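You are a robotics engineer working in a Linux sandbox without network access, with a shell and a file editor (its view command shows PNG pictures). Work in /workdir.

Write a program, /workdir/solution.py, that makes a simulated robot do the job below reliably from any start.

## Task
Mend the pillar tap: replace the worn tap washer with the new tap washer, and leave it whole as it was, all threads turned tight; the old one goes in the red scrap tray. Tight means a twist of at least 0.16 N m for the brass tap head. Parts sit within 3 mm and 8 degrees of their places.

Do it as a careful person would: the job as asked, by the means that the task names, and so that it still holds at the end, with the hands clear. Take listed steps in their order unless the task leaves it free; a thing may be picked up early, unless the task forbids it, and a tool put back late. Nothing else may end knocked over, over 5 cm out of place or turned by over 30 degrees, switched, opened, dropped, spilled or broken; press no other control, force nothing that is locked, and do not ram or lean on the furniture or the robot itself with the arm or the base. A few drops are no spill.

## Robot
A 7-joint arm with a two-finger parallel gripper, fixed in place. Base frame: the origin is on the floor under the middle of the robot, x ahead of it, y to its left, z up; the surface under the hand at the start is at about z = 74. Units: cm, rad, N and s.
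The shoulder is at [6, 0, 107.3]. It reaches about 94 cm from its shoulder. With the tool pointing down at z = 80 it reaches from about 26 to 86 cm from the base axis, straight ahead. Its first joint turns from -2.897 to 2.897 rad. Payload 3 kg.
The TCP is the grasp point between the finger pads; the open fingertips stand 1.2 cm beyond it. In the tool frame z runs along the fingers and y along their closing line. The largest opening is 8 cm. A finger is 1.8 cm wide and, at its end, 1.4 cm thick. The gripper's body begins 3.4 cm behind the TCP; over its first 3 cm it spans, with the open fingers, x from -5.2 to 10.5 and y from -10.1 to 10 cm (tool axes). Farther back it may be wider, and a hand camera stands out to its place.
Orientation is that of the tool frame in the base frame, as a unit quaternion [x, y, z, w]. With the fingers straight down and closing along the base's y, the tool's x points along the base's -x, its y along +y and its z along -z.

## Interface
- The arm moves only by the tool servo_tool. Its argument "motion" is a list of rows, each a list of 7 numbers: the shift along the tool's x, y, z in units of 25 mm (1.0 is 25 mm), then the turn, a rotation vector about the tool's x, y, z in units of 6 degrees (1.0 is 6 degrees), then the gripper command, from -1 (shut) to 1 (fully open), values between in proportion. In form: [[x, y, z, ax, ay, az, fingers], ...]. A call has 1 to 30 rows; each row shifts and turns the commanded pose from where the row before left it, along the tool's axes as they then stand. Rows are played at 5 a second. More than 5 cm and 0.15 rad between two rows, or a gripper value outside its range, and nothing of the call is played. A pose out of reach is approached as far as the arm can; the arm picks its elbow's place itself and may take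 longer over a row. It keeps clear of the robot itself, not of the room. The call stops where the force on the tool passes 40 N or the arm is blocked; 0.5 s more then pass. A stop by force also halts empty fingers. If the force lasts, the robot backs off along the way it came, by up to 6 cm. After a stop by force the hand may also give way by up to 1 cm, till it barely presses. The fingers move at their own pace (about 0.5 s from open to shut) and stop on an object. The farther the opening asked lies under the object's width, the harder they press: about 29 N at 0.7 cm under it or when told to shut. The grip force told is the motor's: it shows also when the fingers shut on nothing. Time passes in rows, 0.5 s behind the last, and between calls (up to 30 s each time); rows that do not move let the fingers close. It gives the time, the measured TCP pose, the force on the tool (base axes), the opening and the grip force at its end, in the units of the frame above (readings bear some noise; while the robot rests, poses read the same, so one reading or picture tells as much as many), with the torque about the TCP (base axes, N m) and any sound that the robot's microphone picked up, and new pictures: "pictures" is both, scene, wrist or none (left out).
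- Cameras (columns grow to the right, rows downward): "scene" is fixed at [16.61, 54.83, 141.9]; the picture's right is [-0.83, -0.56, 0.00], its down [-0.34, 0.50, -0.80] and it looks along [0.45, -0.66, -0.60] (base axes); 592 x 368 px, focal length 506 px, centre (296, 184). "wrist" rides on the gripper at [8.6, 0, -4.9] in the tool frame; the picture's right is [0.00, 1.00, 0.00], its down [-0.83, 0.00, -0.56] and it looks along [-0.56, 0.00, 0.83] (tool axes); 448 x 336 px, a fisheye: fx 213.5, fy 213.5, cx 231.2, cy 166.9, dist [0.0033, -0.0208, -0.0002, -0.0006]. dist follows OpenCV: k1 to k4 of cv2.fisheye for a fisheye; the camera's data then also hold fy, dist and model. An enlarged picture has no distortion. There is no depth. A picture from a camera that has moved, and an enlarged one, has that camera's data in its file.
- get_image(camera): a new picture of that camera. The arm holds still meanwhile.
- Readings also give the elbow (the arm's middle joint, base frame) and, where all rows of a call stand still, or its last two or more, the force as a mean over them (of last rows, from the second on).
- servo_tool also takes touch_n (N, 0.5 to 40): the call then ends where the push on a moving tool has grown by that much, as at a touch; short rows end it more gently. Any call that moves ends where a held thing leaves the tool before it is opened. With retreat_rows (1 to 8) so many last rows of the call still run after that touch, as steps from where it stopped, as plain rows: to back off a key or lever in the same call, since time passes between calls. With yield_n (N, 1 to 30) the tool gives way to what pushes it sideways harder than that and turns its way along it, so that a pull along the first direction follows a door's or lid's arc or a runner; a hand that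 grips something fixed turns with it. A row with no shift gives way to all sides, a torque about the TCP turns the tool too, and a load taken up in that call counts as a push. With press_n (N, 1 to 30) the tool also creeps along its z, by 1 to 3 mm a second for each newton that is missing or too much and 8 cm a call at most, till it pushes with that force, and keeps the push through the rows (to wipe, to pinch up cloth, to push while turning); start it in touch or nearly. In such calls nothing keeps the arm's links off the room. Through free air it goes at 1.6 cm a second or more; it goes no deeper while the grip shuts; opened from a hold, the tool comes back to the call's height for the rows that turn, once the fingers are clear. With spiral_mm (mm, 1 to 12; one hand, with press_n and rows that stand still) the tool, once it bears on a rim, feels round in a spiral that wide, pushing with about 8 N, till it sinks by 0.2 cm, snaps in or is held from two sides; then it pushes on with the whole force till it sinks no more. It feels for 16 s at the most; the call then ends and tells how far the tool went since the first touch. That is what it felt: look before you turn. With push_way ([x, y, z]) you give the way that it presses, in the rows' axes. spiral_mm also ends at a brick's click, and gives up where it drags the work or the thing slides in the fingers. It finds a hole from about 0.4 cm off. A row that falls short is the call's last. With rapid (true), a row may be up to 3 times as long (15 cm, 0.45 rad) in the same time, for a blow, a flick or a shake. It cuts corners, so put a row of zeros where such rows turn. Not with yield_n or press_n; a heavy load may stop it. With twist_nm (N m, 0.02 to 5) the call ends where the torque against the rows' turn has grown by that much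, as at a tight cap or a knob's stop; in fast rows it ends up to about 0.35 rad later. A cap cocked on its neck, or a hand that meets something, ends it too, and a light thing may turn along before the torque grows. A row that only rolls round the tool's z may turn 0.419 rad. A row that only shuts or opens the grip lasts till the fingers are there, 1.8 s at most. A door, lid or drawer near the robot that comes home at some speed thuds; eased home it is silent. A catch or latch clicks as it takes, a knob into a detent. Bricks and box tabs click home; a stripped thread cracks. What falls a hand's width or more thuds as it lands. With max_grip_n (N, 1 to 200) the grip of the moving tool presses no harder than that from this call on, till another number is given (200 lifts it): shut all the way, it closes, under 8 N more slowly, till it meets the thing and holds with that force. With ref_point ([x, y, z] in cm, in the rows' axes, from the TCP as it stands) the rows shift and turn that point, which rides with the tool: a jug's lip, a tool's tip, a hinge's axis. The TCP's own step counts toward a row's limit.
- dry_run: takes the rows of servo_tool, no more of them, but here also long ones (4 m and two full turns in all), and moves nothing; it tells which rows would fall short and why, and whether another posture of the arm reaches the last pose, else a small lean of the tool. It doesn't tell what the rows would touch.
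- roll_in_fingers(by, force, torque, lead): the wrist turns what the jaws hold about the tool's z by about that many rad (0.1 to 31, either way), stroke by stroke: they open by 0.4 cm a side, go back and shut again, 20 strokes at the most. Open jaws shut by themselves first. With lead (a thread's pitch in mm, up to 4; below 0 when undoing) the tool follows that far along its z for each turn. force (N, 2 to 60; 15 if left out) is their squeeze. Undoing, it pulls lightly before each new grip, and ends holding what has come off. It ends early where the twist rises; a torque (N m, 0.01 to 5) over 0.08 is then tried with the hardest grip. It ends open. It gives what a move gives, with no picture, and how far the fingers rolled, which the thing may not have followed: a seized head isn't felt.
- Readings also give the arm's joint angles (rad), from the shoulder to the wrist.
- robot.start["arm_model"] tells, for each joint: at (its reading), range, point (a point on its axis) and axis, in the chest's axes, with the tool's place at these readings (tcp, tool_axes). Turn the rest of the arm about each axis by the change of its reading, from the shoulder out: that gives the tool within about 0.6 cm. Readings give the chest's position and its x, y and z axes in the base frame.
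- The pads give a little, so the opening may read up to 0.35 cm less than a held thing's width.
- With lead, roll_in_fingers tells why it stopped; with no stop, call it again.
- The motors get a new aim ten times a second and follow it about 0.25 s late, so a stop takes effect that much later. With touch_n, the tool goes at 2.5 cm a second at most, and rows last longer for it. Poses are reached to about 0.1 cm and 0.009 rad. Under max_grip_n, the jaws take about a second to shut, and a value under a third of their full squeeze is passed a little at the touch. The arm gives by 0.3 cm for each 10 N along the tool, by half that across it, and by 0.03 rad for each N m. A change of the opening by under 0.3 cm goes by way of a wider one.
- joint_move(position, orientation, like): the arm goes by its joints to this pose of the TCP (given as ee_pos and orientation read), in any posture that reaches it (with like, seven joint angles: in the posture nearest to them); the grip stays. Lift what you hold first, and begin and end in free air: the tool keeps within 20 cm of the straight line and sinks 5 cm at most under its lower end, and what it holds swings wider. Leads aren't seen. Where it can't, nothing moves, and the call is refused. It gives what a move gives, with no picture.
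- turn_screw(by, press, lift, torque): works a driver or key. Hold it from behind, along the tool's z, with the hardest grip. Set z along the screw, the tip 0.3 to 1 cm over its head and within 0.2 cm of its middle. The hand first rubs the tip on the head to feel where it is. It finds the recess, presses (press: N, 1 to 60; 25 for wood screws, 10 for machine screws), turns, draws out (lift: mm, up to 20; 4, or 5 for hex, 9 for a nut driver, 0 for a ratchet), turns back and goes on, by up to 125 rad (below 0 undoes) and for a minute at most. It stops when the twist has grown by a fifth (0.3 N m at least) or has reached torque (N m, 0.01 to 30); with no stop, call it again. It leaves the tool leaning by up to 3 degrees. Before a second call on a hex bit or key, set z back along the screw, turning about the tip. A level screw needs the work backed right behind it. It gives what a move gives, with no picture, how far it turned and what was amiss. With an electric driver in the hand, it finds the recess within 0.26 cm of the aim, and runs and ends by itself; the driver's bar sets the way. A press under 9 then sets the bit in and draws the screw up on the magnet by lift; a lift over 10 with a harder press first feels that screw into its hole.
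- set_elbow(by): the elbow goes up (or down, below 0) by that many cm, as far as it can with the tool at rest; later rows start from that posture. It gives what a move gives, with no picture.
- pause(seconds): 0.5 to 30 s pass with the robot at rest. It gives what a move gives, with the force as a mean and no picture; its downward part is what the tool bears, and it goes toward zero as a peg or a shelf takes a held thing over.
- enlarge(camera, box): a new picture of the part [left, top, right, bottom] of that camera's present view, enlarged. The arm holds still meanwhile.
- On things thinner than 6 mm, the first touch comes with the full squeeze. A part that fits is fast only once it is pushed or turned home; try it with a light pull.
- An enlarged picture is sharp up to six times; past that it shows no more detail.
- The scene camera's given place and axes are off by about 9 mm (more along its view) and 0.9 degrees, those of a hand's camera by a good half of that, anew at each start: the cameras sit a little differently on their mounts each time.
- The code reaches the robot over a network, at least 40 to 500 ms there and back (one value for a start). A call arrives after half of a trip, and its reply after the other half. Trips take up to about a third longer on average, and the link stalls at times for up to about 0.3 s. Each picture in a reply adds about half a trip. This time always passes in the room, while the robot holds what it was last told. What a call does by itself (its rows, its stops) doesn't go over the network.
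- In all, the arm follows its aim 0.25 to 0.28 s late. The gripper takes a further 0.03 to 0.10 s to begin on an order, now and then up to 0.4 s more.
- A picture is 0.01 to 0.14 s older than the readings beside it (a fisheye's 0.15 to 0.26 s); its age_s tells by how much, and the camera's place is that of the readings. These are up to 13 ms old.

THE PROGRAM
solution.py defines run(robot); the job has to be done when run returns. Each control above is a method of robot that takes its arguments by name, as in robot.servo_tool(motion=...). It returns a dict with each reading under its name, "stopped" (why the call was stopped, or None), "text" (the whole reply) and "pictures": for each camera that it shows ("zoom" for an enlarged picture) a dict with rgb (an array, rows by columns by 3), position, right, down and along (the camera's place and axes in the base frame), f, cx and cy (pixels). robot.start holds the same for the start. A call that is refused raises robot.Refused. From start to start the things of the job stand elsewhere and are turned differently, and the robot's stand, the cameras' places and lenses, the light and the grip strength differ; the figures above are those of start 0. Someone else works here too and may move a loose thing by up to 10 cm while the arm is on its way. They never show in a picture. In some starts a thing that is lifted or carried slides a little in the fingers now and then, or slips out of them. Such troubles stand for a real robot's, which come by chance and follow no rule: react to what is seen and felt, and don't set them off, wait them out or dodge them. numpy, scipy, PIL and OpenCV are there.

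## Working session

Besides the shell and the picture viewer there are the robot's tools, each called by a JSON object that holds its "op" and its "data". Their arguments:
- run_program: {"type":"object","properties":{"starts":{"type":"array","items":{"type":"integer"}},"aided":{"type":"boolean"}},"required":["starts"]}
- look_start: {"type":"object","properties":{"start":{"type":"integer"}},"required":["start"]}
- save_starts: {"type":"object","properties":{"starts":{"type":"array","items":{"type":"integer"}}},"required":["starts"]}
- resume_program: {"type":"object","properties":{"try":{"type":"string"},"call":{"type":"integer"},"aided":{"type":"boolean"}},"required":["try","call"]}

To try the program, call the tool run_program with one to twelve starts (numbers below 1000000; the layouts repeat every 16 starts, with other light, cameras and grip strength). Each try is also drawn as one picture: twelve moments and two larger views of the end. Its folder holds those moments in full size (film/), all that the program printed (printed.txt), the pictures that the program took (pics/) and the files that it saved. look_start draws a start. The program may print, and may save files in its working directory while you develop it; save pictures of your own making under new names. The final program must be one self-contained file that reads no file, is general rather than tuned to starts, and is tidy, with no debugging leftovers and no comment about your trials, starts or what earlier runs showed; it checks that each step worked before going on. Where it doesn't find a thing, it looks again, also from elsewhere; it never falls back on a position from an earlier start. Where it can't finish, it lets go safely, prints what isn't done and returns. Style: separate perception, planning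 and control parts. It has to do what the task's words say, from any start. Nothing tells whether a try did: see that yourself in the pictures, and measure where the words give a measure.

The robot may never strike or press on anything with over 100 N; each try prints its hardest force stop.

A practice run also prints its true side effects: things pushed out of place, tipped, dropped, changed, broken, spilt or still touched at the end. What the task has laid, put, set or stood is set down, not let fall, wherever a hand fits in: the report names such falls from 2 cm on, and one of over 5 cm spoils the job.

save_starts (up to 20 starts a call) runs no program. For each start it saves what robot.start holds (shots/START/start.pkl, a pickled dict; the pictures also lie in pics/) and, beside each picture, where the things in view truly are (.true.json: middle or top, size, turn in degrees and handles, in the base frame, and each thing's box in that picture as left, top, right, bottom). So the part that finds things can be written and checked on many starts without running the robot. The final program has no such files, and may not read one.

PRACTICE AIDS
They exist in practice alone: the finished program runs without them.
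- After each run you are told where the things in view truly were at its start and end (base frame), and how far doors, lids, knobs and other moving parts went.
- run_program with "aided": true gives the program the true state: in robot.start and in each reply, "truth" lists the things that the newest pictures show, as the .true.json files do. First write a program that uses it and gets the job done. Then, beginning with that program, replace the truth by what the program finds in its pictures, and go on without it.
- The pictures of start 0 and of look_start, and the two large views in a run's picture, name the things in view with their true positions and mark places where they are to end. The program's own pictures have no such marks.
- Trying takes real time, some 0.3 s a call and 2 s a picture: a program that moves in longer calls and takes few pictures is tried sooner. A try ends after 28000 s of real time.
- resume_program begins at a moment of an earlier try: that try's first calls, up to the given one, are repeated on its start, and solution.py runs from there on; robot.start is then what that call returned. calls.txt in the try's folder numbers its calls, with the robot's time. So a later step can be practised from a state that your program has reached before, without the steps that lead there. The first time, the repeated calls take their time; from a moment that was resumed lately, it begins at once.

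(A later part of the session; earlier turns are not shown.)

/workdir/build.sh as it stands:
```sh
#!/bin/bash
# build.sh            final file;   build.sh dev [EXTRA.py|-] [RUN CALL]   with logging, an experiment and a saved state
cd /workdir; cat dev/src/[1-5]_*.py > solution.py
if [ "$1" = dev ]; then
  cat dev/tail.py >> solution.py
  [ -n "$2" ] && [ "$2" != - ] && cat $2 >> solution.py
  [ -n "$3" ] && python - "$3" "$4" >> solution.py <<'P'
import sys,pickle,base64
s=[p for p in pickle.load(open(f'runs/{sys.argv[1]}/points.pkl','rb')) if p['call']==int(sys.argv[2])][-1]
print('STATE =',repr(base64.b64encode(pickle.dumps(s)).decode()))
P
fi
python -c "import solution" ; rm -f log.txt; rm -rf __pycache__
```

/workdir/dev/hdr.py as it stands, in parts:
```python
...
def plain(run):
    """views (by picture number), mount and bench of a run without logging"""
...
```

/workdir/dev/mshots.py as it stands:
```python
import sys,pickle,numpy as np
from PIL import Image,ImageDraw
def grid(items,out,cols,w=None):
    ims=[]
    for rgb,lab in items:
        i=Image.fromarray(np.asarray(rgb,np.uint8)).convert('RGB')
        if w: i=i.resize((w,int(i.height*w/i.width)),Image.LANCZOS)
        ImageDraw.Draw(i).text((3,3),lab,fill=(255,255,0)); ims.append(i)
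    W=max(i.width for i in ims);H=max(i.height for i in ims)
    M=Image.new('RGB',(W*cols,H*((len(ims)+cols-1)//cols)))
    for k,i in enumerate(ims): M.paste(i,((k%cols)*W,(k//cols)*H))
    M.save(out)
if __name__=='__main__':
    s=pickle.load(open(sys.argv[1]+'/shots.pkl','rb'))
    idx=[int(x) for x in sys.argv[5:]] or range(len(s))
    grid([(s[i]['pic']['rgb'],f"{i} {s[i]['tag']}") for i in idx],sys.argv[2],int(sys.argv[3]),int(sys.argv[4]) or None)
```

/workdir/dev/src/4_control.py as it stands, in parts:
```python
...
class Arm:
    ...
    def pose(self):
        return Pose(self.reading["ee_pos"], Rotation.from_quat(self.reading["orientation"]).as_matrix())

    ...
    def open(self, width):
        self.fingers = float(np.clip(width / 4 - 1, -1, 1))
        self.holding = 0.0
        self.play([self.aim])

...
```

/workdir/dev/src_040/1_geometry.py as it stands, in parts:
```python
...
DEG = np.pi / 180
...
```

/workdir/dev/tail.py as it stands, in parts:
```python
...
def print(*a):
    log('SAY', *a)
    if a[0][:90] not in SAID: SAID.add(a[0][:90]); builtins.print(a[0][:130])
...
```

```bash
cd /workdir && sed -n 1,290p dev/src/5_job.py
```

```text
# ============================================================================= job

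PATIENCE = 25            # the weight of mishaps after which a step is given up
TIGHT = 0.36             # N m; well over the least that counts as tight


class Job:
    def __init__(self, robot):
        self.troubles = (Mishap, robot.Refused, ValueError, cv2.error)    # the last two: a picture that makes no sense
        self.arm = Arm(robot)
        self.eyes = Eyes(robot, self.arm)
        self.bench = None
        self.homes = {}      # part: its pose in the whole tap
        self.lost = {}       # part: where it was last known to be
        self.held = None     # the part in the hand,
        self.grip = None     # its pose in the tool's frame,
        self.lean = None     # and, where that pose is unsure, the pitch at which it was picked up
        self.dropped = set()  # parts that have fallen to where they are
        self.foiled = []     # tool poses at which a grip has failed
        self.doubted = []    # places from which a part has seemed to move

    def run(self):
        steps = [("find the tap", self.find_tap),
                 ("take the handle off", self.take_handle_off),
                 ("take the head out", self.take_head_out),
                 ("put the worn washer in the scrap tray", self.scrap_worn_washer),
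                 ("put the new washer in", self.fit_new_washer),
                 ("screw the head in tight", self.fit_head),
                 ("push the handle on", self.fit_handle),
                 ("see that the worn washer is still in the tray", self.scrap_worn_washer)]
        try:
            while steps and self.persist(*steps[0]):
                steps.pop(0)
        finally:
            self.withdraw()
            print("Not done: " + "; ".join(name for name, _ in steps) if steps else "The tap is mended.")

    def persist(self, name, step):
        """Tries a step, with the hand emptied before each new try."""
        patience = PATIENCE
        while patience > 0:
            try:
                self.empty_hand()
                step()
                return True
            except self.troubles as trouble:
                print(f"While trying to {name}: {trouble}")
                patience -= getattr(trouble, "weight", Mishap.weight)
        return False

    def empty_hand(self):
        """Notes a part that has slipped out as lost, and puts down one that is still held."""
        part = self.held
        if part is None:
            return
        if not self.arm.holding:
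            self.lost[part] = self.arm.pose.position
            self.dropped.add(part)
            self.held = None
        elif not self.bench.on_tap(part, self.arm.pose @ self.grip) or self.lifts_freely():
            self.check_grip()
            self.lift()
            self.park()
        else:
            self.release()

    def withdraw(self):
        """Lets go of whatever is held, on a free spot or else straight below, and takes the hand up."""
        arm = self.arm
        table = self.bench.table if self.bench else TABLE_GUESS

        def lower():
            if arm.holding:
                arm.move(arm.aim.lifted_to(table), pace=0.4, touch_n=2.5)
                arm.open(open_width(arm.width))

        def rise():
            arm.move(raised(arm.aim, table + HIGH), pace=2.0)

        for step in (self.empty_hand, lower, rise):
            try:
                step()
            except self.troubles as trouble:
                print(f"While letting go: {trouble}")

    # ---- the steps

    def find_tap(self):
        """Finds the tap, and measures it and the hand camera's mount on the handle's blue cap."""
        views, cap = self.search_tap()
        self.bench = self.map_bench(views, cap)
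        sightings = []
        boxes = np.vstack([HAND, finger_boxes(8.0)])
        for station in STATIONS:
            tool = calibration_pose(cap, *station)
            if self.bench.room(tool, boxes, self.bench.obstacles()) < 0.7 or not self.arm.reaches([tool]):
                continue
            self.travel(tool)
            close_up = self.eyes.close_up(cap - 0.5 * UP, 4.0)
            pixel = cap_pixel(close_up, cap)
            if pixel is None:
                continue
            mount, place, misfit = calibrate([*sightings, (close_up, pixel)], cap)
            if misfit < 0.1:
                sightings.append((close_up, pixel))
                cap, self.eyes.mounts["wrist"] = place, mount
                for view in views + [view for view, _ in sightings]:
                    view.remount(mount)
                self.bench = self.map_bench(views, cap)
        if len(sightings) < 6:
            raise Mishap("too few close views agree on the blue cap")
        self.homes[HANDLE] = self.bench.parts[HANDLE] = handle_under([view for view, _ in sightings], cap)

    def take_handle_off(self):
        pose = self.locate(HANDLE)
        if self.bench.on_tap(HANDLE, pose):
            self.pick_up(HANDLE, pose)
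            self.park()
            self.confirm(HANDLE, lambda pose: not self.bench.on_tap(HANDLE, pose), "is still on the tap")

    def take_head_out(self):
        pose = self.locate(HEAD)
        self.homes.setdefault(HEAD, standing(self.bench.tap.position + HEAD.seat * UP, pose.yaw))
        if self.bench.on_tap(HEAD, pose):
            if self.in_thread(pose):
                self.unscrew(pose)
                self.lift()
            else:
                self.pick_up(HEAD, pose)
            self.park()
            self.confirm(HEAD, lambda pose: not self.bench.on_tap(HEAD, pose), "is still on the tap")

    def scrap_worn_washer(self):
        pose = self.locate(WORN)
        if not self.bench.on_tap(WORN, pose):
            self.find_tray()
            if self.in_tray(pose) and WORN not in self.dropped:
                return
        self.dropped.discard(WORN)
        self.pick_up(WORN, pose)
        tray = self.find_tray().position
        if not self.set_down(tray + TRAY_FLOOR * UP, lambda: gap(self.find_tray(go=False).position, tray) < 1):
            raise Mishap("the tray has moved or has no room for the hand")
        self.confirm(WORN, self.in_tray, "isn't in the tray")

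    def fit_new_washer(self):
        home = standing(self.bench.tap.position + NEW.seat * UP)

        def seated(pose):
            top = pose.place(NEW.height * UP) - home.place(NEW.height * UP)
            return abs(top[2]) < 0.25 and gap(top, 0) < 0.35

        pose = self.locate(NEW)
        if seated(pose) and NEW not in self.dropped:
            return
        self.fetch(NEW, pose)
        home = standing(home.position, (tool_pose(home.position, bearing(home.position)) @ self.grip).yaw)
        self.offer(home, RIM_TOP - NEW.seat)
        self.push_home(home, 0.15)
        self.release()
        self.confirm(NEW, seated, "isn't seated")

    def fit_head(self):
        """The thread ends at the turn at which it was started, so a head that ends askew is started anew."""
        home = self.homes[HEAD]
        self.seat_head(home)
        for _ in range(2):
            if askew(HEAD, self.bench.parts[HEAD], home):
                self.take_head_out()
                self.seat_head(home)

    def seat_head(self, home):
        pose = self.locate(HEAD)
        if self.in_thread(pose):
            self.grip_hexagon(pose, 140 * DEG)
        else:
            if not self.bench.on_tap(HEAD, pose):
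                self.fit_new_washer()      # sees that it is still seated
            self.fetch(HEAD, pose, home)
            self.offer(home, NEW.seat + NEW.height - HEAD.seat)
        self.push_home(home, 0.8)
        pose = self.arm.pose @ self.grip
        self.screw_in(standing(at_height(home.position, pose.z), pose.yaw))
        self.release()
        self.confirm(HEAD, lambda pose: abs(pose.z - home.z) < 0.2, "isn't down on its seat")

    def fit_handle(self):
        home = self.homes[HANDLE]

        def in_place(pose):
            return (gap(pose.position, home.position) < 0.25 and abs(pose.z - home.z) < 0.17 and pose.tilt < 5 * DEG
                    and not askew(HANDLE, pose, home))

        pose = self.locate(HANDLE)
        if in_place(pose) and HANDLE not in self.dropped:
            return
        self.fetch(HANDLE, pose, home)
        self.offer(home, HEAD.seat + HEAD.height - HANDLE.seat)
        self.push_home(home, 0.6)
        self.arm.move(self.arm.aim.shifted(-1.0 * UP), pace=0.1, touch_n=10)
        self.release()
        self.confirm(HANDLE, in_place, "isn't in its place")

    # ---- looking

    def search_tap(self):
        """Views from round the tap and the rough place of its cap; sweeps the table if no picture shows it."""
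        arm, eyes = self.arm, self.eyes
        first = [eyes.overview("wrist"), eyes.overview("scene")]
        arm.move(raised(arm.aim, TABLE_GUESS + HIGH))
        tried = []
        for way in [None] + [angle * DEG for angle in (0, 45, 90, -45, -90)]:
            if way is not None:
                arm.move(tool_pose(at_height(45 * heading(way), TABLE_GUESS + HIGH + 5), way))
                first = [eyes.overview("wrist"), eyes.overview("scene")]
            for guess in guess_tap(first)[:3]:
                if any(gap(guess, other) < 6 for other in tried):
                    continue
                tried.append(guess)
                views = []
                for tool in survey_poses(guess, TABLE_GUESS):
                    arm.move(tool)
                    views.append(eyes.overview())
                cap = find_cap(views)
                if cap is not None and gap(cap, guess) < 12:
                    return first[:1] + views, cap
        raise Unseen("no tap is in sight")

    @staticmethod
    def map_bench(views, cap):
        foot = cap - CAP_TOP * UP
        return Bench(standing(foot, find_spout(views, foot)), views)

    def look_round(self, near):
        """Overviews from here, then from higher up: of a place, and of the table round the tap."""
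        yield self.eyes.overview()
        tap = self.bench.tap.position
        side = 22 * heading(bearing(tap) + np.pi / 2)
        for point in (near, tap, 0.75 * tap + side, 0.75 * tap - side):
            for tool in survey_poses(point, self.bench.table):
                self.travel(tool)
                yield self.eyes.overview()
        yield self.eyes.overview("scene")

    def find_tray(self, go=True):
        bench = self.bench
        if go and bench.tray is not None:
            self.travel(bench.viewpoints(bench.tray.position)[0])
        for view in self.look_round((bench.tray or bench.tap).position):
            tray = find_tray(view, bench.table)
            if tray is not None:
                bench.tray = tray
                return tray
        raise Unseen("the scrap tray isn't in sight")

    def locate(self, part):
        """The part's pose, looked for where it should be, and then wherever its colour shows."""
        bench = self.bench
        if part in bench.parts and part not in self.lost:
            near = bench.parts[part].place(part.middle)
            if self.inspect(part, near, bench.parts[part]):
                return bench.parts[part]
            self.lost[part] = near
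        near = self.lost.setdefault(part, bench.tap.position)
        yaw = (bench.parts.get(part) or self.homes.get(part) or bench.tap).yaw
        bench.parts[part] = standing(bench.tap.position + (part.seat + 1) * UP, yaw)    # most in the way there
        tap_top = bench.tap.position + (part.seat + part.middle[2]) * UP
        self.view_from(bench.viewpoints(at_height(near, bench.table))[0])
        tried = []
        for turn, view in enumerate(self.look_round(near)):
            places = sorted(bench.suspects(part, view), key=lambda place: gap(place, near))
            for place in places[:4] + [tap_top] * bool(gap(near, tap_top) < 6 or turn > 3):
                if all(np.linalg.norm(place - other) > 2.5 for other in tried):
                    tried.append(place)
                    if self.inspect(part, place):
                        del self.lost[part]
                        return bench.parts[part]
        raise Unseen(f"the {part.name} isn't in sight")

    def view_from(self, tool):
        self.travel(tool)
        if self.held is None and self.arm.fingers < 1:
            self.arm.open(8.0)

    def inspect(self, part, near, expected=None):
        """Measures the part's pose near a place, from two sides. Returns whether it is there."""
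        bench = self.bench
        yaw = tool_angles(self.arm.aim)[0]
```

```bash
cd /workdir && sed -n 290,540p dev/src/5_job.py; cat dev/hdr.py dev/tail.py dev/ed.py
```

```text
        yaw = tool_angles(self.arm.aim)[0]
        views = []
        for tool in sorted(bench.viewpoints(near), key=lambda tool: abs(tool_angles(tool)[0] - yaw)):
            self.view_from(tool)
            views.append(self.eyes.close_up(near, part.size + (1.5 if expected else 3.5)))
        pose = measure_pose(part, views, bench.grounds(part, near), expected, bench.screens(part, near))
        if pose is None:
            return False
        if pose.tilt < (15 if part.sole and bench.on_tap(part, pose) else 6) * DEG:
            pose = standing(pose.place(part.grip_height * UP) - part.grip_height * UP, pose.yaw)
            pose = nearest_turn(part, pose, bench.parts[part].yaw)
        bench.parts[part] = pose
        return True

    def confirm(self, part, test, fault):
        if not test(self.locate(part)):
            raise Mishap(f"the {part.name} {fault}")

    def in_tray(self, pose):
        return self.bench.over_tray(pose.place(WORN.middle), -0.8) and pose.z < self.bench.table + 2

    def in_thread(self, pose):
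        seat = self.bench.tap.position + HEAD.seat * UP
        return gap(pose.position, seat) < 0.4 and pose.z - seat[2] < 0.75

    def check_still(self, part, pose):
        """Makes sure that a part is still at the pose that was measured.

        One look from close by can mislead, so a pose that was doubted and has been measured again is believed.
        """
        middle = pose.place(part.middle)
        if self.bench.on_tap(part, pose) or any(np.linalg.norm(middle - place) < 0.2 for place in self.doubted):
            return
        view = self.eyes.close_up(middle, part.size + 1)
        outlines = Outlines(part, [view], middle, part.size + 0.5, blind=self.bench.screens(part))
        now = outlines.fit(pose, np.array([0.1, 0.1, 0.01, 0.01, 0.01, 0.02]), softness=FINE)
        least = 0.2 if part is HANDLE and pose.tilt > np.pi / 2 else 0.5    # bare chrome mirrors the fingers
        shift = np.linalg.norm(view.project(now.place(part.middle)) - view.project(middle)) / view.scale(middle)
        if outlines.match(now) < least or shift > 0.3:
            self.doubted.append(middle)
            raise Mishap(f"the {part.name} has moved")

    def check_grip(self):
        """Looks how the held part sits in the fingers now."""
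        part = self.held
        if self.lean is not None:
            return
        view = self.eyes.close_up((self.arm.pose @ self.grip).place(part.middle), part.size + 1.5)
        seen = estimate_grip(part, view, self.arm.pose, self.grip)
        if np.linalg.norm(seen.place(part.points) - self.grip.place(part.points), axis=1).max() > 0.25:
            self.grip = seen

    # ---- handling

    def travel(self, goal):
        arm = self.arm
        load = self.grip.place(self.held.points) if self.held else None
        pace = 2.5 if self.held else 4.0
        for pose in self.bench.route(arm.aim, goal, arm.width if self.held else 4 * arm.fingers + 4, load):
            shift, turn = np.abs(pose.position - arm.aim.position).max(), np.abs(pose.axes - arm.aim.axes).max()
            if shift > 0.01 or turn > 1e-3:
                arm.move(pose, pace)
                if arm.mind_elbow():
                    arm.move(pose, pace)

    def pick_up(self, part, pose):
        """Lifts a part by whatever grip will do."""
        bench = self.bench
        if not any(self.take(part, pose, grips(part, pose)) for grips in (bench.grasps, bench.pinches, bench.grabs)):
            self.foiled = []
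            raise Mishap(f"the hand doesn't fit round the {part.name}")

    def fetch(self, part, pose, goal=None):
        """Lifts a part by its proper grip; one that lies or is hemmed in is first stood in the open."""
        for _ in range(5):
            if self.take(part, pose, self.bench.grasps(part, pose, goal)):
                return
            self.pick_up(part, pose)
            self.park()
            pose = self.locate(part)
        raise Mishap(f"the {part.name} can't be stood up")

    def take(self, part, pose, grasps):
        """Lifts a part by the first of these grips that the arm reaches, if there is one."""
        for grasp in grasps:
            if not any(alike(grasp.tool, tool) for tool in self.foiled) and self.arm.comes_down_to(grasp.tool):
                self.grasp(part, pose, grasp)
                self.lift()
                return True
        return False

    def grasp(self, part, pose, grasp):
        arm, tool = self.arm, grasp.tool
        clear = part.heights(pose).max() + 0.8 - lowest_corner(finger_boxes(grasp.opening), tool)
        self.travel(tool.shifted((clear + 1.5) * UP))
        arm.open(grasp.opening)
        self.check_still(part, pose)
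        arm.settle(tool.shifted(clear * UP))
        if arm.move(tool, pace=0.4, touch_n=5):
            arm.settle(tool)
        elif arm.pose.z > tool.z + 0.3:
            self.foiled.append(tool)
            arm.move(arm.aim.shifted(clear * UP), pace=1.0)
            raise Mishap(f"the fingers met something on their way to the {part.name}")
        self.check_still(part, pose)
        self.shut_on(part, pose, grasp)

    def shut_on(self, part, pose, grasp):
        arm = self.arm
        miss = grasp.tool.local(arm.pose.position) * [part is not HANDLE, 0, 1]    # the pads centre the part
        arm.close(part.squeeze)
        if not arm.holding or abs(arm.width - (grasp.width or arm.width)) > 0.3:
            self.foiled.append(grasp.tool)
            arm.open(max(open_width(arm.width), grasp.opening))
            raise Mishap(f"the fingers didn't shut on the {part.name}")
        self.held, self.grip = part, (grasp.tool.inverse() @ pose).shifted(-miss)
        self.lean = None if grasp.width else tool_angles(grasp.tool)[1]
        self.bench.parts.pop(part, None)

    def lift(self):
        """Draws the held part straight up, slowly while it may still be in the tap."""
        arm = self.arm
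        pose = arm.aim @ self.grip
        if self.bench.on_tap(self.held, pose):
            top = {HANDLE: HEAD.seat + HEAD.height, HEAD: WORN.seat + WORN.height}.get(self.held, RIM_TOP)
            arm.move(arm.aim.shifted(max(0.5, self.bench.table + top + 0.5 - pose.z) * UP), pace=0.3)
        arm.move(arm.aim.shifted(1.5 * UP), pace=1.0)

    def lifts_freely(self):
        """A light pull; the tool stays where it was if the held part is fast."""
        arm = self.arm
        start = arm.aim
        if arm.move(start.shifted(0.5 * UP), pace=0.1, touch_n=4.5):
            return True
        arm.move(start)
        return False

    def release(self):
        arm, part = self.arm, self.held
        pose = self.bench.parts[part] = arm.pose @ self.grip
        self.held = None
        self.dropped.discard(part)
        arm.open(open_width(arm.width))
        arm.move(arm.aim.lifted_to(max(arm.aim.z + 1, part.heights(pose).max() + 2.5)), pace=1.5)
        if pose.tilt > 6 * DEG or self.lean is not None:
            self.lost[part] = pose.place(part.middle)

    def park(self):
        """Puts the held part on a free spot of the table."""
        spots = self.bench.free_spots(self.arm.aim.position)
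        if self.lean is not None or best_pitch(self.held, self.grip)[0] > 1:
            spots = spots[gap(spots, self.arm.aim.position) > 7]     # it won't be easier to stand up where it lay
        while len(spots):
            spot = spots[0]
            if self.set_down(spot, lambda: self.is_bare(spot)):
                return
            spots = spots[gap(spots, spot) > 5]
        raise Mishap("the table has no free spot")

    def is_bare(self, spot):
        """Whether the hand's camera shows bare table round a spot, as far as it sees."""
        view = self.eyes.overview()
        points = spot + np.vstack([ring(2.0), ring(4.0)])
        hidden = ~view.heeded([(self.arm.pose @ self.grip).place(self.held.points)])
        return view.marked(view.mask("table") | hidden | ~view.lit, points, outside=True).mean() > 0.9

    def set_down(self, spot, still_free):
        """Lowers the held part till it touches, and lets go. Returns False where the spot won't do."""
        arm, part = self.arm, self.held
        for looked in (False, True):
            options = self.bench.set_downs(part, self.grip, arm.width, spot, self.lean)
            tool = next(filter(arm.comes_down_to, options), None)
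            if tool is None:
                return False
            self.travel(tool.shifted(7 * UP))
            if not looked:
                self.check_grip()
        if not still_free():
            return False
        arm.move(tool.shifted(2.5 * UP), pace=1.5)
        reserve = 1.0 + max(0, lowest_corner(finger_boxes(arm.width), tool) - spot[2])
        for _ in range(3):       # a touch that comes early must come again before it is believed
            if arm.move(tool.shifted(-reserve * UP), pace=0.2, touch_n=2.5):
                raise Mishap(f"the {part.name} didn't come down on anything")
            if arm.pose.z < tool.z + 0.4:
                break
        self.release()
        return True

    def offer(self, home, depth):
        """Brings the held part just over its place in the tap, into which it goes by depth."""
        part = self.held
        self.travel((home @ self.grip.inverse()).shifted((depth + 2.5) * UP))
        self.check_grip()
        tool = home @ self.grip.inverse()
        upright = -tool.axes[2, 2] > np.cos(8 * DEG)
        if not upright or np.linalg.norm(home.local(tool.position) - part.grip_height * UP) > 0.7:
            raise Mishap(f"the {part.name} has shifted in the fingers")
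        self.arm.settle(tool.shifted((depth + 0.4) * UP))

    def push_home(self, home, within):
        """Presses the held part gently into the tap, till its foot is within so much of its home."""
        for options in ({}, {}, {"spiral_mm": 4}):
            self.arm.press(4, **options)
            if (self.arm.pose @ self.grip).z - home.z < within:
                return
        raise Mishap(f"the {self.held.name} doesn't go into its place")

    def grip_hexagon(self, pose, turn):
        """Grips the head where it sits in the tap, with the wrist near a turn from the line of the arm."""
        arm = self.arm
        grasp = proper_grasp(HEAD, nearest_turn(HEAD, pose, bearing(pose.position) + turn))
        if self.held is None:
            self.grasp(HEAD, pose, grasp)
        else:
            self.held = None
            self.bench.parts[HEAD] = pose
            arm.open(grasp.opening)
            arm.move(grasp.tool, turn=0.4)
            arm.settle(grasp.tool)
            self.shut_on(HEAD, pose, grasp)
        return grasp.tool

    def unscrew(self, pose):
        """Undoes the head by half turns, till a light pull lifts it."""
        for _ in range(12):
            tool = self.grip_hexagon(pose, -40 * DEG)
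            self.arm.move(screwed(tool, 179.9 * DEG), turn=0.2)
            pose = screwed(pose, np.pi)
            if self.lifts_freely():
                return
        raise Mishap("the head doesn't come out")

    def screw_in(self, pose):
        """Runs the head in by half turns till it bites, then tightens it degree by degree."""
        arm = self.arm
        for _ in range(12):
            tool = self.grip_hexagon(pose, 140 * DEG)
            if not arm.move(screwed(tool, -179.9 * DEG), turn=0.15, twist_nm=0.1):
                break
            pose = screwed(pose, -np.pi)
        for _ in range(35):
            arm.move(arm.aim.turned(-1.5 * DEG * UP))
            if arm.reading["wrist_torque"][2] > TIGHT:
                return
        raise Mishap("the head doesn't come tight")


def run(robot):
    Job(robot).run()
import sys,pickle,glob,numpy as np
sys.path.insert(0,'/workdir/dev')
exec(''.join(open(f).read() for f in sorted(glob.glob('/workdir/dev/src/[1-3]_*.py'))))
from mshots import grid
np.set_printoptions(precision=2, suppress=True, linewidth=220)
NAMES = {HANDLE: ('cross handle', 45), HEAD: ('brass tap head', 90), WORN: ('worn tap washer', 0), NEW: ('new tap washer', 0)}
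def load(run):
    d=glob.glob(f'/workdir/runs/{run}*')[0]
    S=pickle.load(open(d+'/shots.pkl','rb')); P=pickle.load(open(d+'/points.pkl','rb'))[-1]
    for s in S:
        cam='scene' if 'scene' in s['tag'] else 'wrist'
        s['view']=View(s['pic'],P['hues'][cam],Pose(*P['mount']) if cam=='wrist' else Pose([0,0,0]))
        s['call']=int(s['tag'].split()[0])
        if s.get('p') is not None: s['tool']=Pose(s['p'],Rotation.from_quat(s['q']).as_matrix())
    for s in S:
        if 'tool' in s and 'scene' not in s['tag']: s['view'].mark_hand(s['tool'],s.get('w',0.0))
    return S,P
def overlay(s,part=None,pose=None,colour=None):
    rgb=np.array(s['pic']['rgb'],np.uint8).copy(); v=s['view']
    if colour:
        m=v.mask(colour).astype(np.uint8); c,_=cv2.findContours(m,cv2.RETR_LIST,cv2.CHAIN_APPROX_NONE); cv2.drawContours(rgb,c,-1,(255,0,255),1)
    if pose is not None:
        m=v.draw(part.showing(colour,pose) if colour in part.looks else part.pieces,pose).astype(np.uint8); c,_=cv2.findContours(m,cv2.RETR_LIST,cv2.CHAIN_APPROX_NONE); cv2.drawContours(rgb,c,-1,(255,255,0),1)
    return rgb,s['tag']
def bench_of(P):
    b=Bench.__new__(Bench); N={p.name:p for p in NAMES}; Q=lambda p: None if p is None else Pose(*p)
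    b.tap=Q(P['tap']); b.table=b.tap.z; b.tray=Q(P['tray']); b.parts={N[k]:Q(v) for k,v in P['parts'].items()}; b.clutter=P['clutter'].astype(float); b.spares=P.get('spares',[])
    if 'covered' in P: b.covered=P['covered']
    else:
        c=np.zeros((54,240),bool); o=b.clutter-b.tap.position
        c[np.hypot(o[:,0],o[:,1]).round().astype(int)-1,np.round(np.arctan2(o[:,1],o[:,0])*240/2/np.pi).astype(int)%240]=True; b.covered=c
    return b
def outline(rgb,mask,col):
    c,_=cv2.findContours(mask.astype(np.uint8),cv2.RETR_LIST,cv2.CHAIN_APPROX_NONE); cv2.drawContours(rgb,c,-1,col,1); return rgb
import json
from PIL import Image
def pics(run,kind='',lo=0,hi=10**6):
    d=glob.glob(f'/workdir/runs/{run}*')[0]; out=[]
    for f in sorted(glob.glob(d+'/pics/*.png'),key=lambda f:int(f.split('/')[-1].split('_')[0])):
        n=int(f.split('/')[-1].split('_')[0])
        if kind in f.split('/')[-1] and lo<=n<=hi:
            p=json.load(open(f[:-3]+'json')); p['rgb']=np.array(Image.open(f).convert('RGB')); p['n']=n; out.append(p)
    return out
def plain(run):
    """views (by picture number), mount and bench of a run without logging"""
    ps=pics(run); d=glob.glob(f'/workdir/runs/{run}*')[0]
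    kind={int(f.split('/')[-1].split('_')[0]):f.split('_')[-1][:-4] for f in glob.glob(d+'/pics/*.png')}
    w=[p for p in ps if 'dist' in p]; hue=table_hue(w[0]['rgb']); I=Pose([0,0,0])
    V={p['n']:View(p,hue,I) for p in ps if 'dist' in p or kind[p['n']]=='zoom'}
    for p in ps:
        if p['n'] in V and ('dist' in p or kind[p['n']]=='zoom'): V[p['n']].rgb=p['rgb']
    ns=sorted(V); iz=[i for i,n in enumerate(ns) if V[n].fisheye is None][0]
    views=[V[n] for n in ns[iz-3:iz]]; cap=find_cap(views); S=[]
    for n in ns[iz:iz+10]:
        px=cap_pixel(V[n],at_height(cap,89.15))
        if px is not None: S.append((V[n],px))
    m,cap,mis=calibrate(S,cap); m,cap,mis=calibrate(S,cap)
    for v in V.values(): v.remount(m)
    foot=cap-CAP_TOP*UP; views=[V[ns[1]]]+views
    return V,m,Bench(standing(foot,find_spout(views,foot)),views),views
ON_TOOL=None
def tool_of(v,run_on_tool): return v.told@run_on_tool.inverse()


# ------------------------------------------------------------------ dev only
import builtins, pickle, time, traceback, base64
np.set_printoptions(precision=2, suppress=True, linewidth=220)
LOG = open('log.txt', 'w')
MAXCALLS = 1100; TRUTH = {}; SHOTS = []; CALLS = [0]
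NAMES = {HANDLE: ('cross handle', 45), HEAD: ('brass tap head', 90), WORN: ('worn tap washer', 0), NEW: ('new tap washer', 0)}
def log(*a): builtins.print(*a, file=LOG, flush=True)
SAID = set()
def print(*a):
    log('SAY', *a)
    if a[0][:90] not in SAID: SAID.add(a[0][:90]); builtins.print(a[0][:130])
class Spy:
    def __init__(s, r): s.r = r; s.last = s.start = r.start; s.Refused = r.Refused
    def __getattr__(s, name):
        def call(**k):
            CALLS[0] += 1
            if CALLS[0] > MAXCALLS: raise RuntimeError('too many calls')
            l = getattr(s.r, name)(**k)
            if l.get('ee_pos') is not None: s.last = l
            for t in l.get('truth', []):
                if 'centre' in t: TRUTH[t['name']] = t
            for c, p in (l.get('pictures') or {}).items():
                SHOTS.append(dict(pic=p, tag=f'{CALLS[0]} {c}', K=dict(TRUTH), w=s.last['width'], p=s.last['ee_pos'], q=s.last['orientation']))
            opts = {a: b for a, b in k.items() if a != 'motion'}
            if name == 'servo_tool':
                P = Pose(l['ee_pos'], Rotation.from_quat(l['orientation']).as_matrix())
                heard = [x for x in l['text'].split('\n') if x.startswith('heard')]
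                log(f"  {CALLS[0]} n={len(k['motion'])} {opts or ''} p={P.position} a={(tool_angles(P)/DEG).round(1)} F={l['force']} Tz={l['wrist_torque'][2]} w={l['width']} g={l['finger_force']} q={np.array(l['joint angles'])} e={l['elbow'][2]}" + ' OOR' * ('out of reach' in l['text']), (l['stopped'] or '')[:70], *heard)
            elif name == 'dry_run': log(f"  {CALLS[0]} dry", l['text'][:400].replace('\n', ' | '))
            return l
        return call
def against(part, pose):
    t = TRUTH.get(NAMES[part][0])
    if pose is None or t is None: return ''
    return f"err={pose.place(part.middle) - t['centre']} tilt={pose.tilt/DEG:.1f}/{t['tilt']} dyaw={wrapped(pose.yaw - (t['yaw'] + NAMES[part][1]) * DEG, part.symmetry)/DEG:.1f}"
def wrap(owner, name, after):
    f = owner[name] if isinstance(owner, dict) else getattr(owner, name)
    def g(*a, **k):
        t0 = time.process_time(); r = f(*a, **k); after(r, time.process_time() - t0, *a); return r
    owner.__setitem__(name, g) if isinstance(owner, dict) else setattr(owner, name, g)
class LM(list):
    def __getitem__(s, i): v = max(s, default=0); s.clear(); return v
LASTMATCH = LM()
wrap(Outlines, 'match', lambda r, t, *a: LASTMATCH.append(r))
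_still = Job.check_still
def still(job, *a):
    try: _still(job, *a)
    finally: m = LASTMATCH[0]; m and log(f'  still {m:.2f}')
Job.check_still = still
_grasp = Job.grasp
def grasp(job, part, pose, g):
    if g.width != part.grip_width or g.tool.tilt < 3: log('PINCH' if g.width else f'GRAB open {g.opening:.1f}', part.name, 'at', pose.local(g.tool.position), 'angles', tool_angles(g.tool) / DEG, 'then', np.array(best_pitch(part, g.tool.inverse() @ pose)) / [1, DEG])
    _grasp(job, part, pose, g)
Job.grasp = grasp
wrap(globals(), 'upright_handle', lambda r, t, *a: r and log(f'ESTc handle at call {CALLS[0]}', r.position, against(HANDLE, r), f'match=1.00 {t:.1f}s'))
for _n in ('track_pose', 'search_pose'): wrap(globals(), _n, lambda r, t, part, *a, _n=_n: log(f'EST{_n[0]} {part.name} at call {CALLS[0]}', None if r is None else r.position, against(part, r), f'match={LASTMATCH[0]:.2f} {t:.1f}s'))
def _grip(r, t, part, view, tool, grip):
    log(f'GRIP {part.name} at call {CALLS[0]}', None if r is None else f"shift={r.place(part.middle) - grip.place(part.middle)} swing={Rotation.from_matrix(r.axes @ grip.axes.T).as_rotvec()/DEG}", 'new', r and against(part, tool @ r), 'old', against(part, tool @ grip), f'match={LASTMATCH[0]:.2f} {t:.1f}s')
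wrap(globals(), 'estimate_grip', _grip)
wrap(globals(), 'calibrate', lambda r, t, s, c: log('CAL', len(s), r[0].position, Rotation.from_matrix(r[0].axes).as_rotvec() / DEG, 'cap', r[1], 'true', TRUTH.get('cross handle', {}).get('centre'), f'misfit {r[2]:.3f}'))
def pack(job):
    P = lambda p: None if p is None else (p.position, p.axes)
    b = job.bench
    return dict(call=CALLS[0], aim=P(job.arm.aim), fingers=job.arm.fingers, holding=job.arm.holding, hues=job.eyes.hues, mount=P(job.eyes.mounts['wrist']), on_tool=P(job.eyes.on_tool),
                lens={k: (v if k != 'rgb' else None) for k, v in job.eyes.lens.items()}, homes={k.name: P(v) for k, v in job.homes.items()}, lost={k.name: v for k, v in job.lost.items()},
                held=job.held and job.held.name, grip=P(job.grip), tap=P(b.tap), tray=P(b.tray), parts={k.name: P(v) for k, v in b.parts.items()}, covered=b.covered, spares=b.spares, clutter=b.clutter.astype(np.float16))
def unpack(robot, s):
    P = lambda p: None if p is None else Pose(*p); N = {p.name: p for p in NAMES}
    job = Job.__new__(Job); job.troubles = (Mishap, robot.Refused); CALLS[0] = s['call']
    job.arm = a = Arm.__new__(Arm); a.robot = robot; a.reading = robot.start; a.aim = P(s['aim']); a.fingers = s['fingers']; a.holding = s['holding'] and robot.start['width']
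    job.eyes = e = Eyes.__new__(Eyes); e.robot, e.arm = robot, a; e.lens = dict(s['lens'], rgb=np.zeros((336, 448, 3))); e.on_tool = P(s['on_tool']); e.hues = s['hues']; e.mounts = dict(scene=Pose([0, 0, 0]), wrist=P(s['mount']))
    job.bench = b = Bench.__new__(Bench); b.tap = P(s['tap']); b.table = b.tap.z; b.tray = P(s['tray']); b.parts = {N[k]: P(v) for k, v in s['parts'].items()}; b.spares = s.get('spares', []); b.covered = s['covered'] if 'covered' in s else cover(b, s); b.clutter = s['clutter'].astype(float)
    job.homes = {N[k]: P(v) for k, v in s['homes'].items()}; job.lost = {N[k]: v for k, v in s['lost'].items()}; job.held = s['held'] and N[s['held']]; job.grip = P(s['grip'])
    for k, v in vars(FRESH).items():
        if k[0] != '_': vars(job).setdefault(k, v)
    return job
class FRESH: foiled = []; doubted = []; lean = None; dropped = set(); rethreads = 0
def cover(b, s):
    c = np.zeros((54, 240), bool); o = s['clutter'].astype(float) - b.tap.position
    c[np.hypot(o[:, 0], o[:, 1]).round().astype(int) - 1, np.round(np.arctan2(o[:, 1], o[:, 0]) * 240 / 2 / np.pi).astype(int) % 240] = True
    return c
POINTS = []; SKIP = []
_empty = Job.empty_hand; _persist = Job.persist; STEP = ['']
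def persist(job, name, step):
    if SKIP:
        if name != SKIP[0]: return True
        SKIP.clear()
    STEP[0] = name; return _persist(job, name, step)
def empty_hand(job):
    if job.bench is not None:
        POINTS.append(dict(pack(job), step=STEP[0])); log(f'STEP {STEP[0]} POINT call={CALLS[0]} t={job.arm.reading["t"]}')
    _empty(job)
Job.persist = persist; Job.empty_hand = empty_hand
STATE = None; EXPERIMENT = None
def run(robot):
    spy = Spy(robot)
    try:
        if STATE:
            s = pickle.loads(base64.b64decode(STATE)); job = unpack(spy, s); SKIP.append(s['step'])
        else: job = Job(spy)
        EXPERIMENT(job) if EXPERIMENT else job.run()
    except Exception:
        log(traceback.format_exc()); print(traceback.format_exc()[-150:])
    pickle.dump(POINTS, open('points.pkl', 'wb')); pickle.dump(SHOTS, open('shots.pkl', 'wb'))
import glob
def rep(old,new,count=1):
    hits=[p for p in sorted(glob.glob('/workdir/dev/src/*.py')) if old in open(p).read()]
    assert len(hits)==1,(hits,old)
    s=open(hits[0]).read(); assert count==0 or s.count(old)==count,(s.count(old),old)
    open(hits[0],'w').write(s.replace(old,new))
def cut(start,end,new):
    """replace from `start` up to (not including) `end`"""
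    hits=[p for p in sorted(glob.glob('/workdir/dev/src/*.py')) if start in open(p).read()]
    assert len(hits)==1,(hits,start)
    s=open(hits[0]).read(); i=s.index(start); j=s.index(end,i+len(start)) if end else len(s)
    open(hits[0],'w').write(s[:i]+new+s[j:])
```

```bash
cd /workdir && cat > tmp/cd0.py <<'E'
exec(open('dev/hdr.py').read())
V,m,b,views=plain('040_start128')
print(sorted(n for n in V if V[n].fisheye is not None))
items=[(V[n].rgb,str(n)) for n in (5,8,11,151,166,290)]
grid(items,'tmp/a.png',3,600)
for n in (5,8,11,151,234,303,166,249,305,290,316): print(n,V[n].pose.position, V[n].pose.axes[:,2])
print(b.tap.position,b.tap.yaw/DEG)
E
python tmp/cd0.py
```

```text
[0, 1, 5, 8, 11, 100, 151, 166, 203, 234, 249, 290, 303, 305, 316, 327, 350, 352, 354, 365, 367, 414, 457, 471, 510, 512, 514, 516, 527, 554, 556, 559, 561, 563, 610, 635, 649, 690, 732, 746, 793, 838, 859, 901, 938, 959, 993, 1036, 1049]
5 [ 42.88   5.56 110.71] [ 0.55  0.07 -0.83]
8 [ 61.53  17.07 110.64] [ 0.16 -0.53 -0.83]
11 [ 64.45  -0.15 110.67] [ 0.02  0.56 -0.83]
151 [ 42.1   5.6 110.5] [ 0.55  0.07 -0.83]
234 [ 42.01   5.34 110.38] [ 0.56  0.07 -0.83]
303 [ 42.1    5.36 110.87] [ 0.55  0.07 -0.83]
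166 [ 60.97  16.89 110.54] [ 0.17 -0.53 -0.83]
249 [ 60.83  17.07 110.65] [ 0.18 -0.53 -0.83]
305 [ 60.91  16.92 110.81] [ 0.16 -0.53 -0.83]
290 [ 63.82  -0.21 110.58] [ 0.02  0.55 -0.83]
316 [ 63.78  -0.35 110.77] [ 0.02  0.56 -0.83]
[66.81  8.95 74.02] -90.00000000000001
```

View /workdir/tmp/a.png

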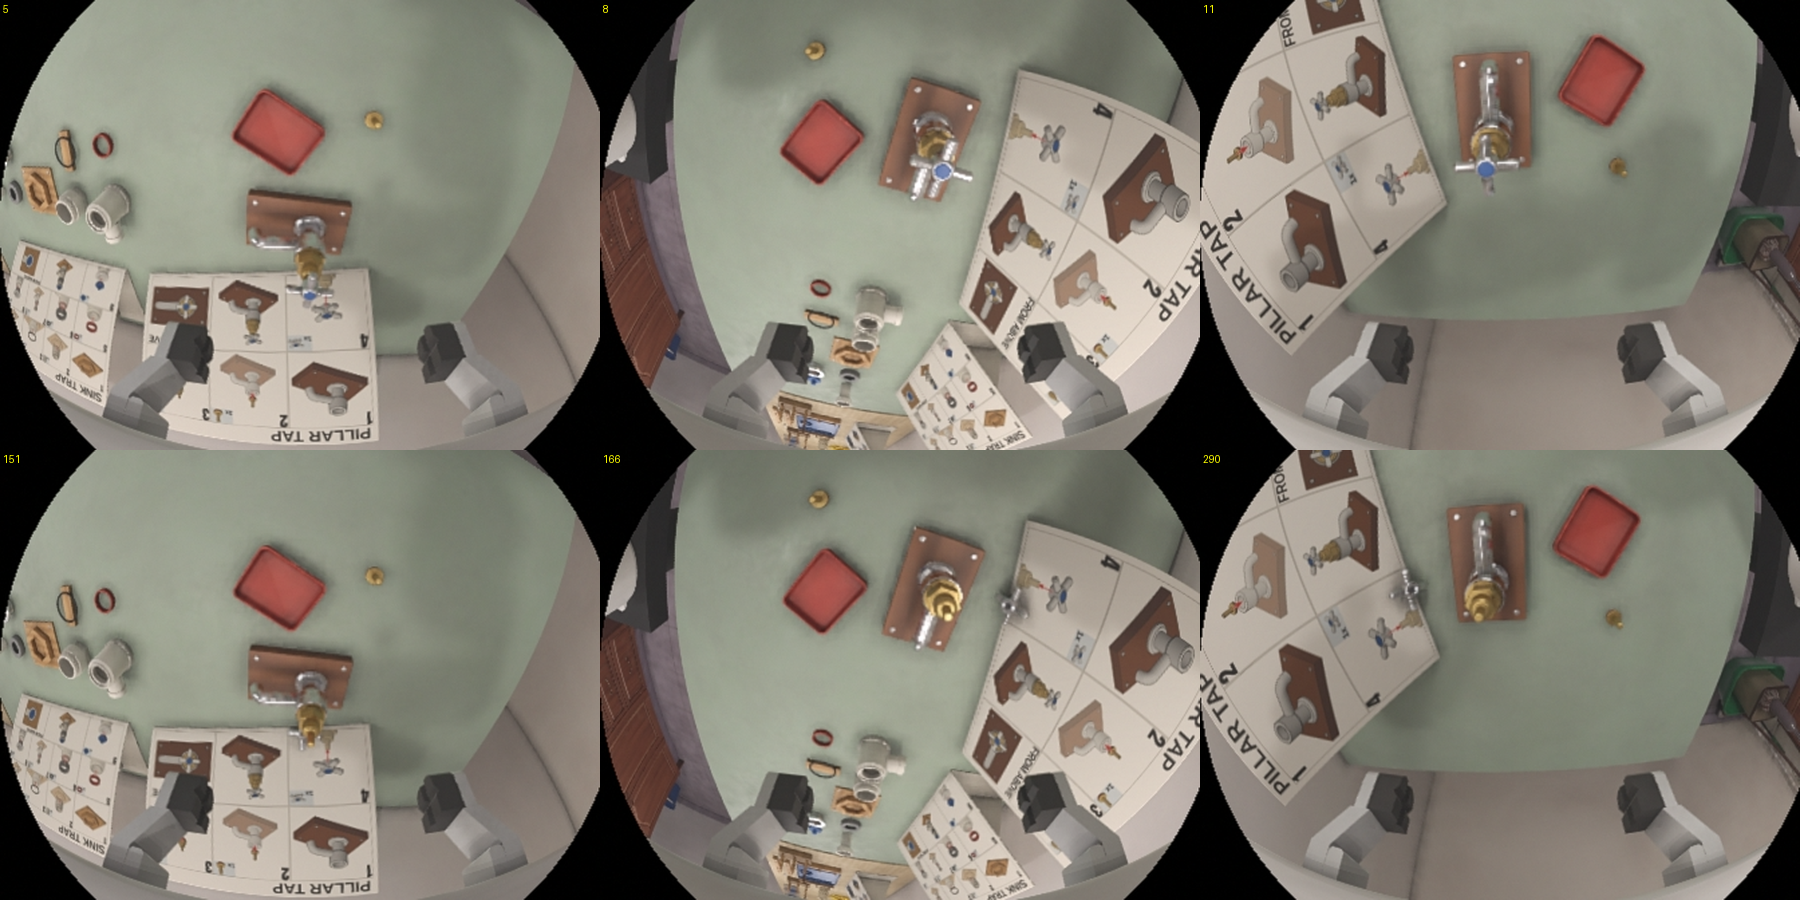

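```bash
cd /workdir && bash build.sh && awk 'length>120' solution.py | wc -l && bash build.sh dev && cat l.sh && cat dev/slips.py
```

```text
0
#!/bin/bash
# l.sh RUNGLOB : summary lines of the logs
for d in runs/$1; do echo "== $d"; grep -v '^  ' $d/log.txt | cut -c1-${2:-200}; done
import glob,re,sys,pickle,numpy as np
np.set_printoptions(precision=1,suppress=True)
for d in sorted(sum((glob.glob(f'runs/{r}_start*') for r in sys.argv[1:]),[])):
    L=open(d+'/log.txt').read().split('\n')
    try: tap=pickle.load(open(d+'/points.pkl','rb'))[-1]['tap']
    except Exception: continue
    loc=lambda p:(np.array(p)-tap[0])@tap[1]
    for i,l in enumerate(L):
        if l.startswith('SAY') and 'slipped' in l:
            mv=[x for x in L[max(0,i-8):i] if ' p=[' in x][-2:]
            P=[np.array(re.search(r'p=\[(.*?)\]',x)[1].split(),float) for x in mv]
            nx=next((x for x in L[i:] if x.startswith('EST') and 'None' not in x),'')
            m=re.search(r'EST. (.*?) at call \d+ \[(.*?)\].*tilt=(\S+)',nx)
            print(d[5:],l[20:34],loc(P[0]),'->',loc(P[1]),'stop' if 'left the' in mv[-1] else '    ','|',m and (m[1],str(loc(np.array(m[2].split(),float))),m[3]))
```

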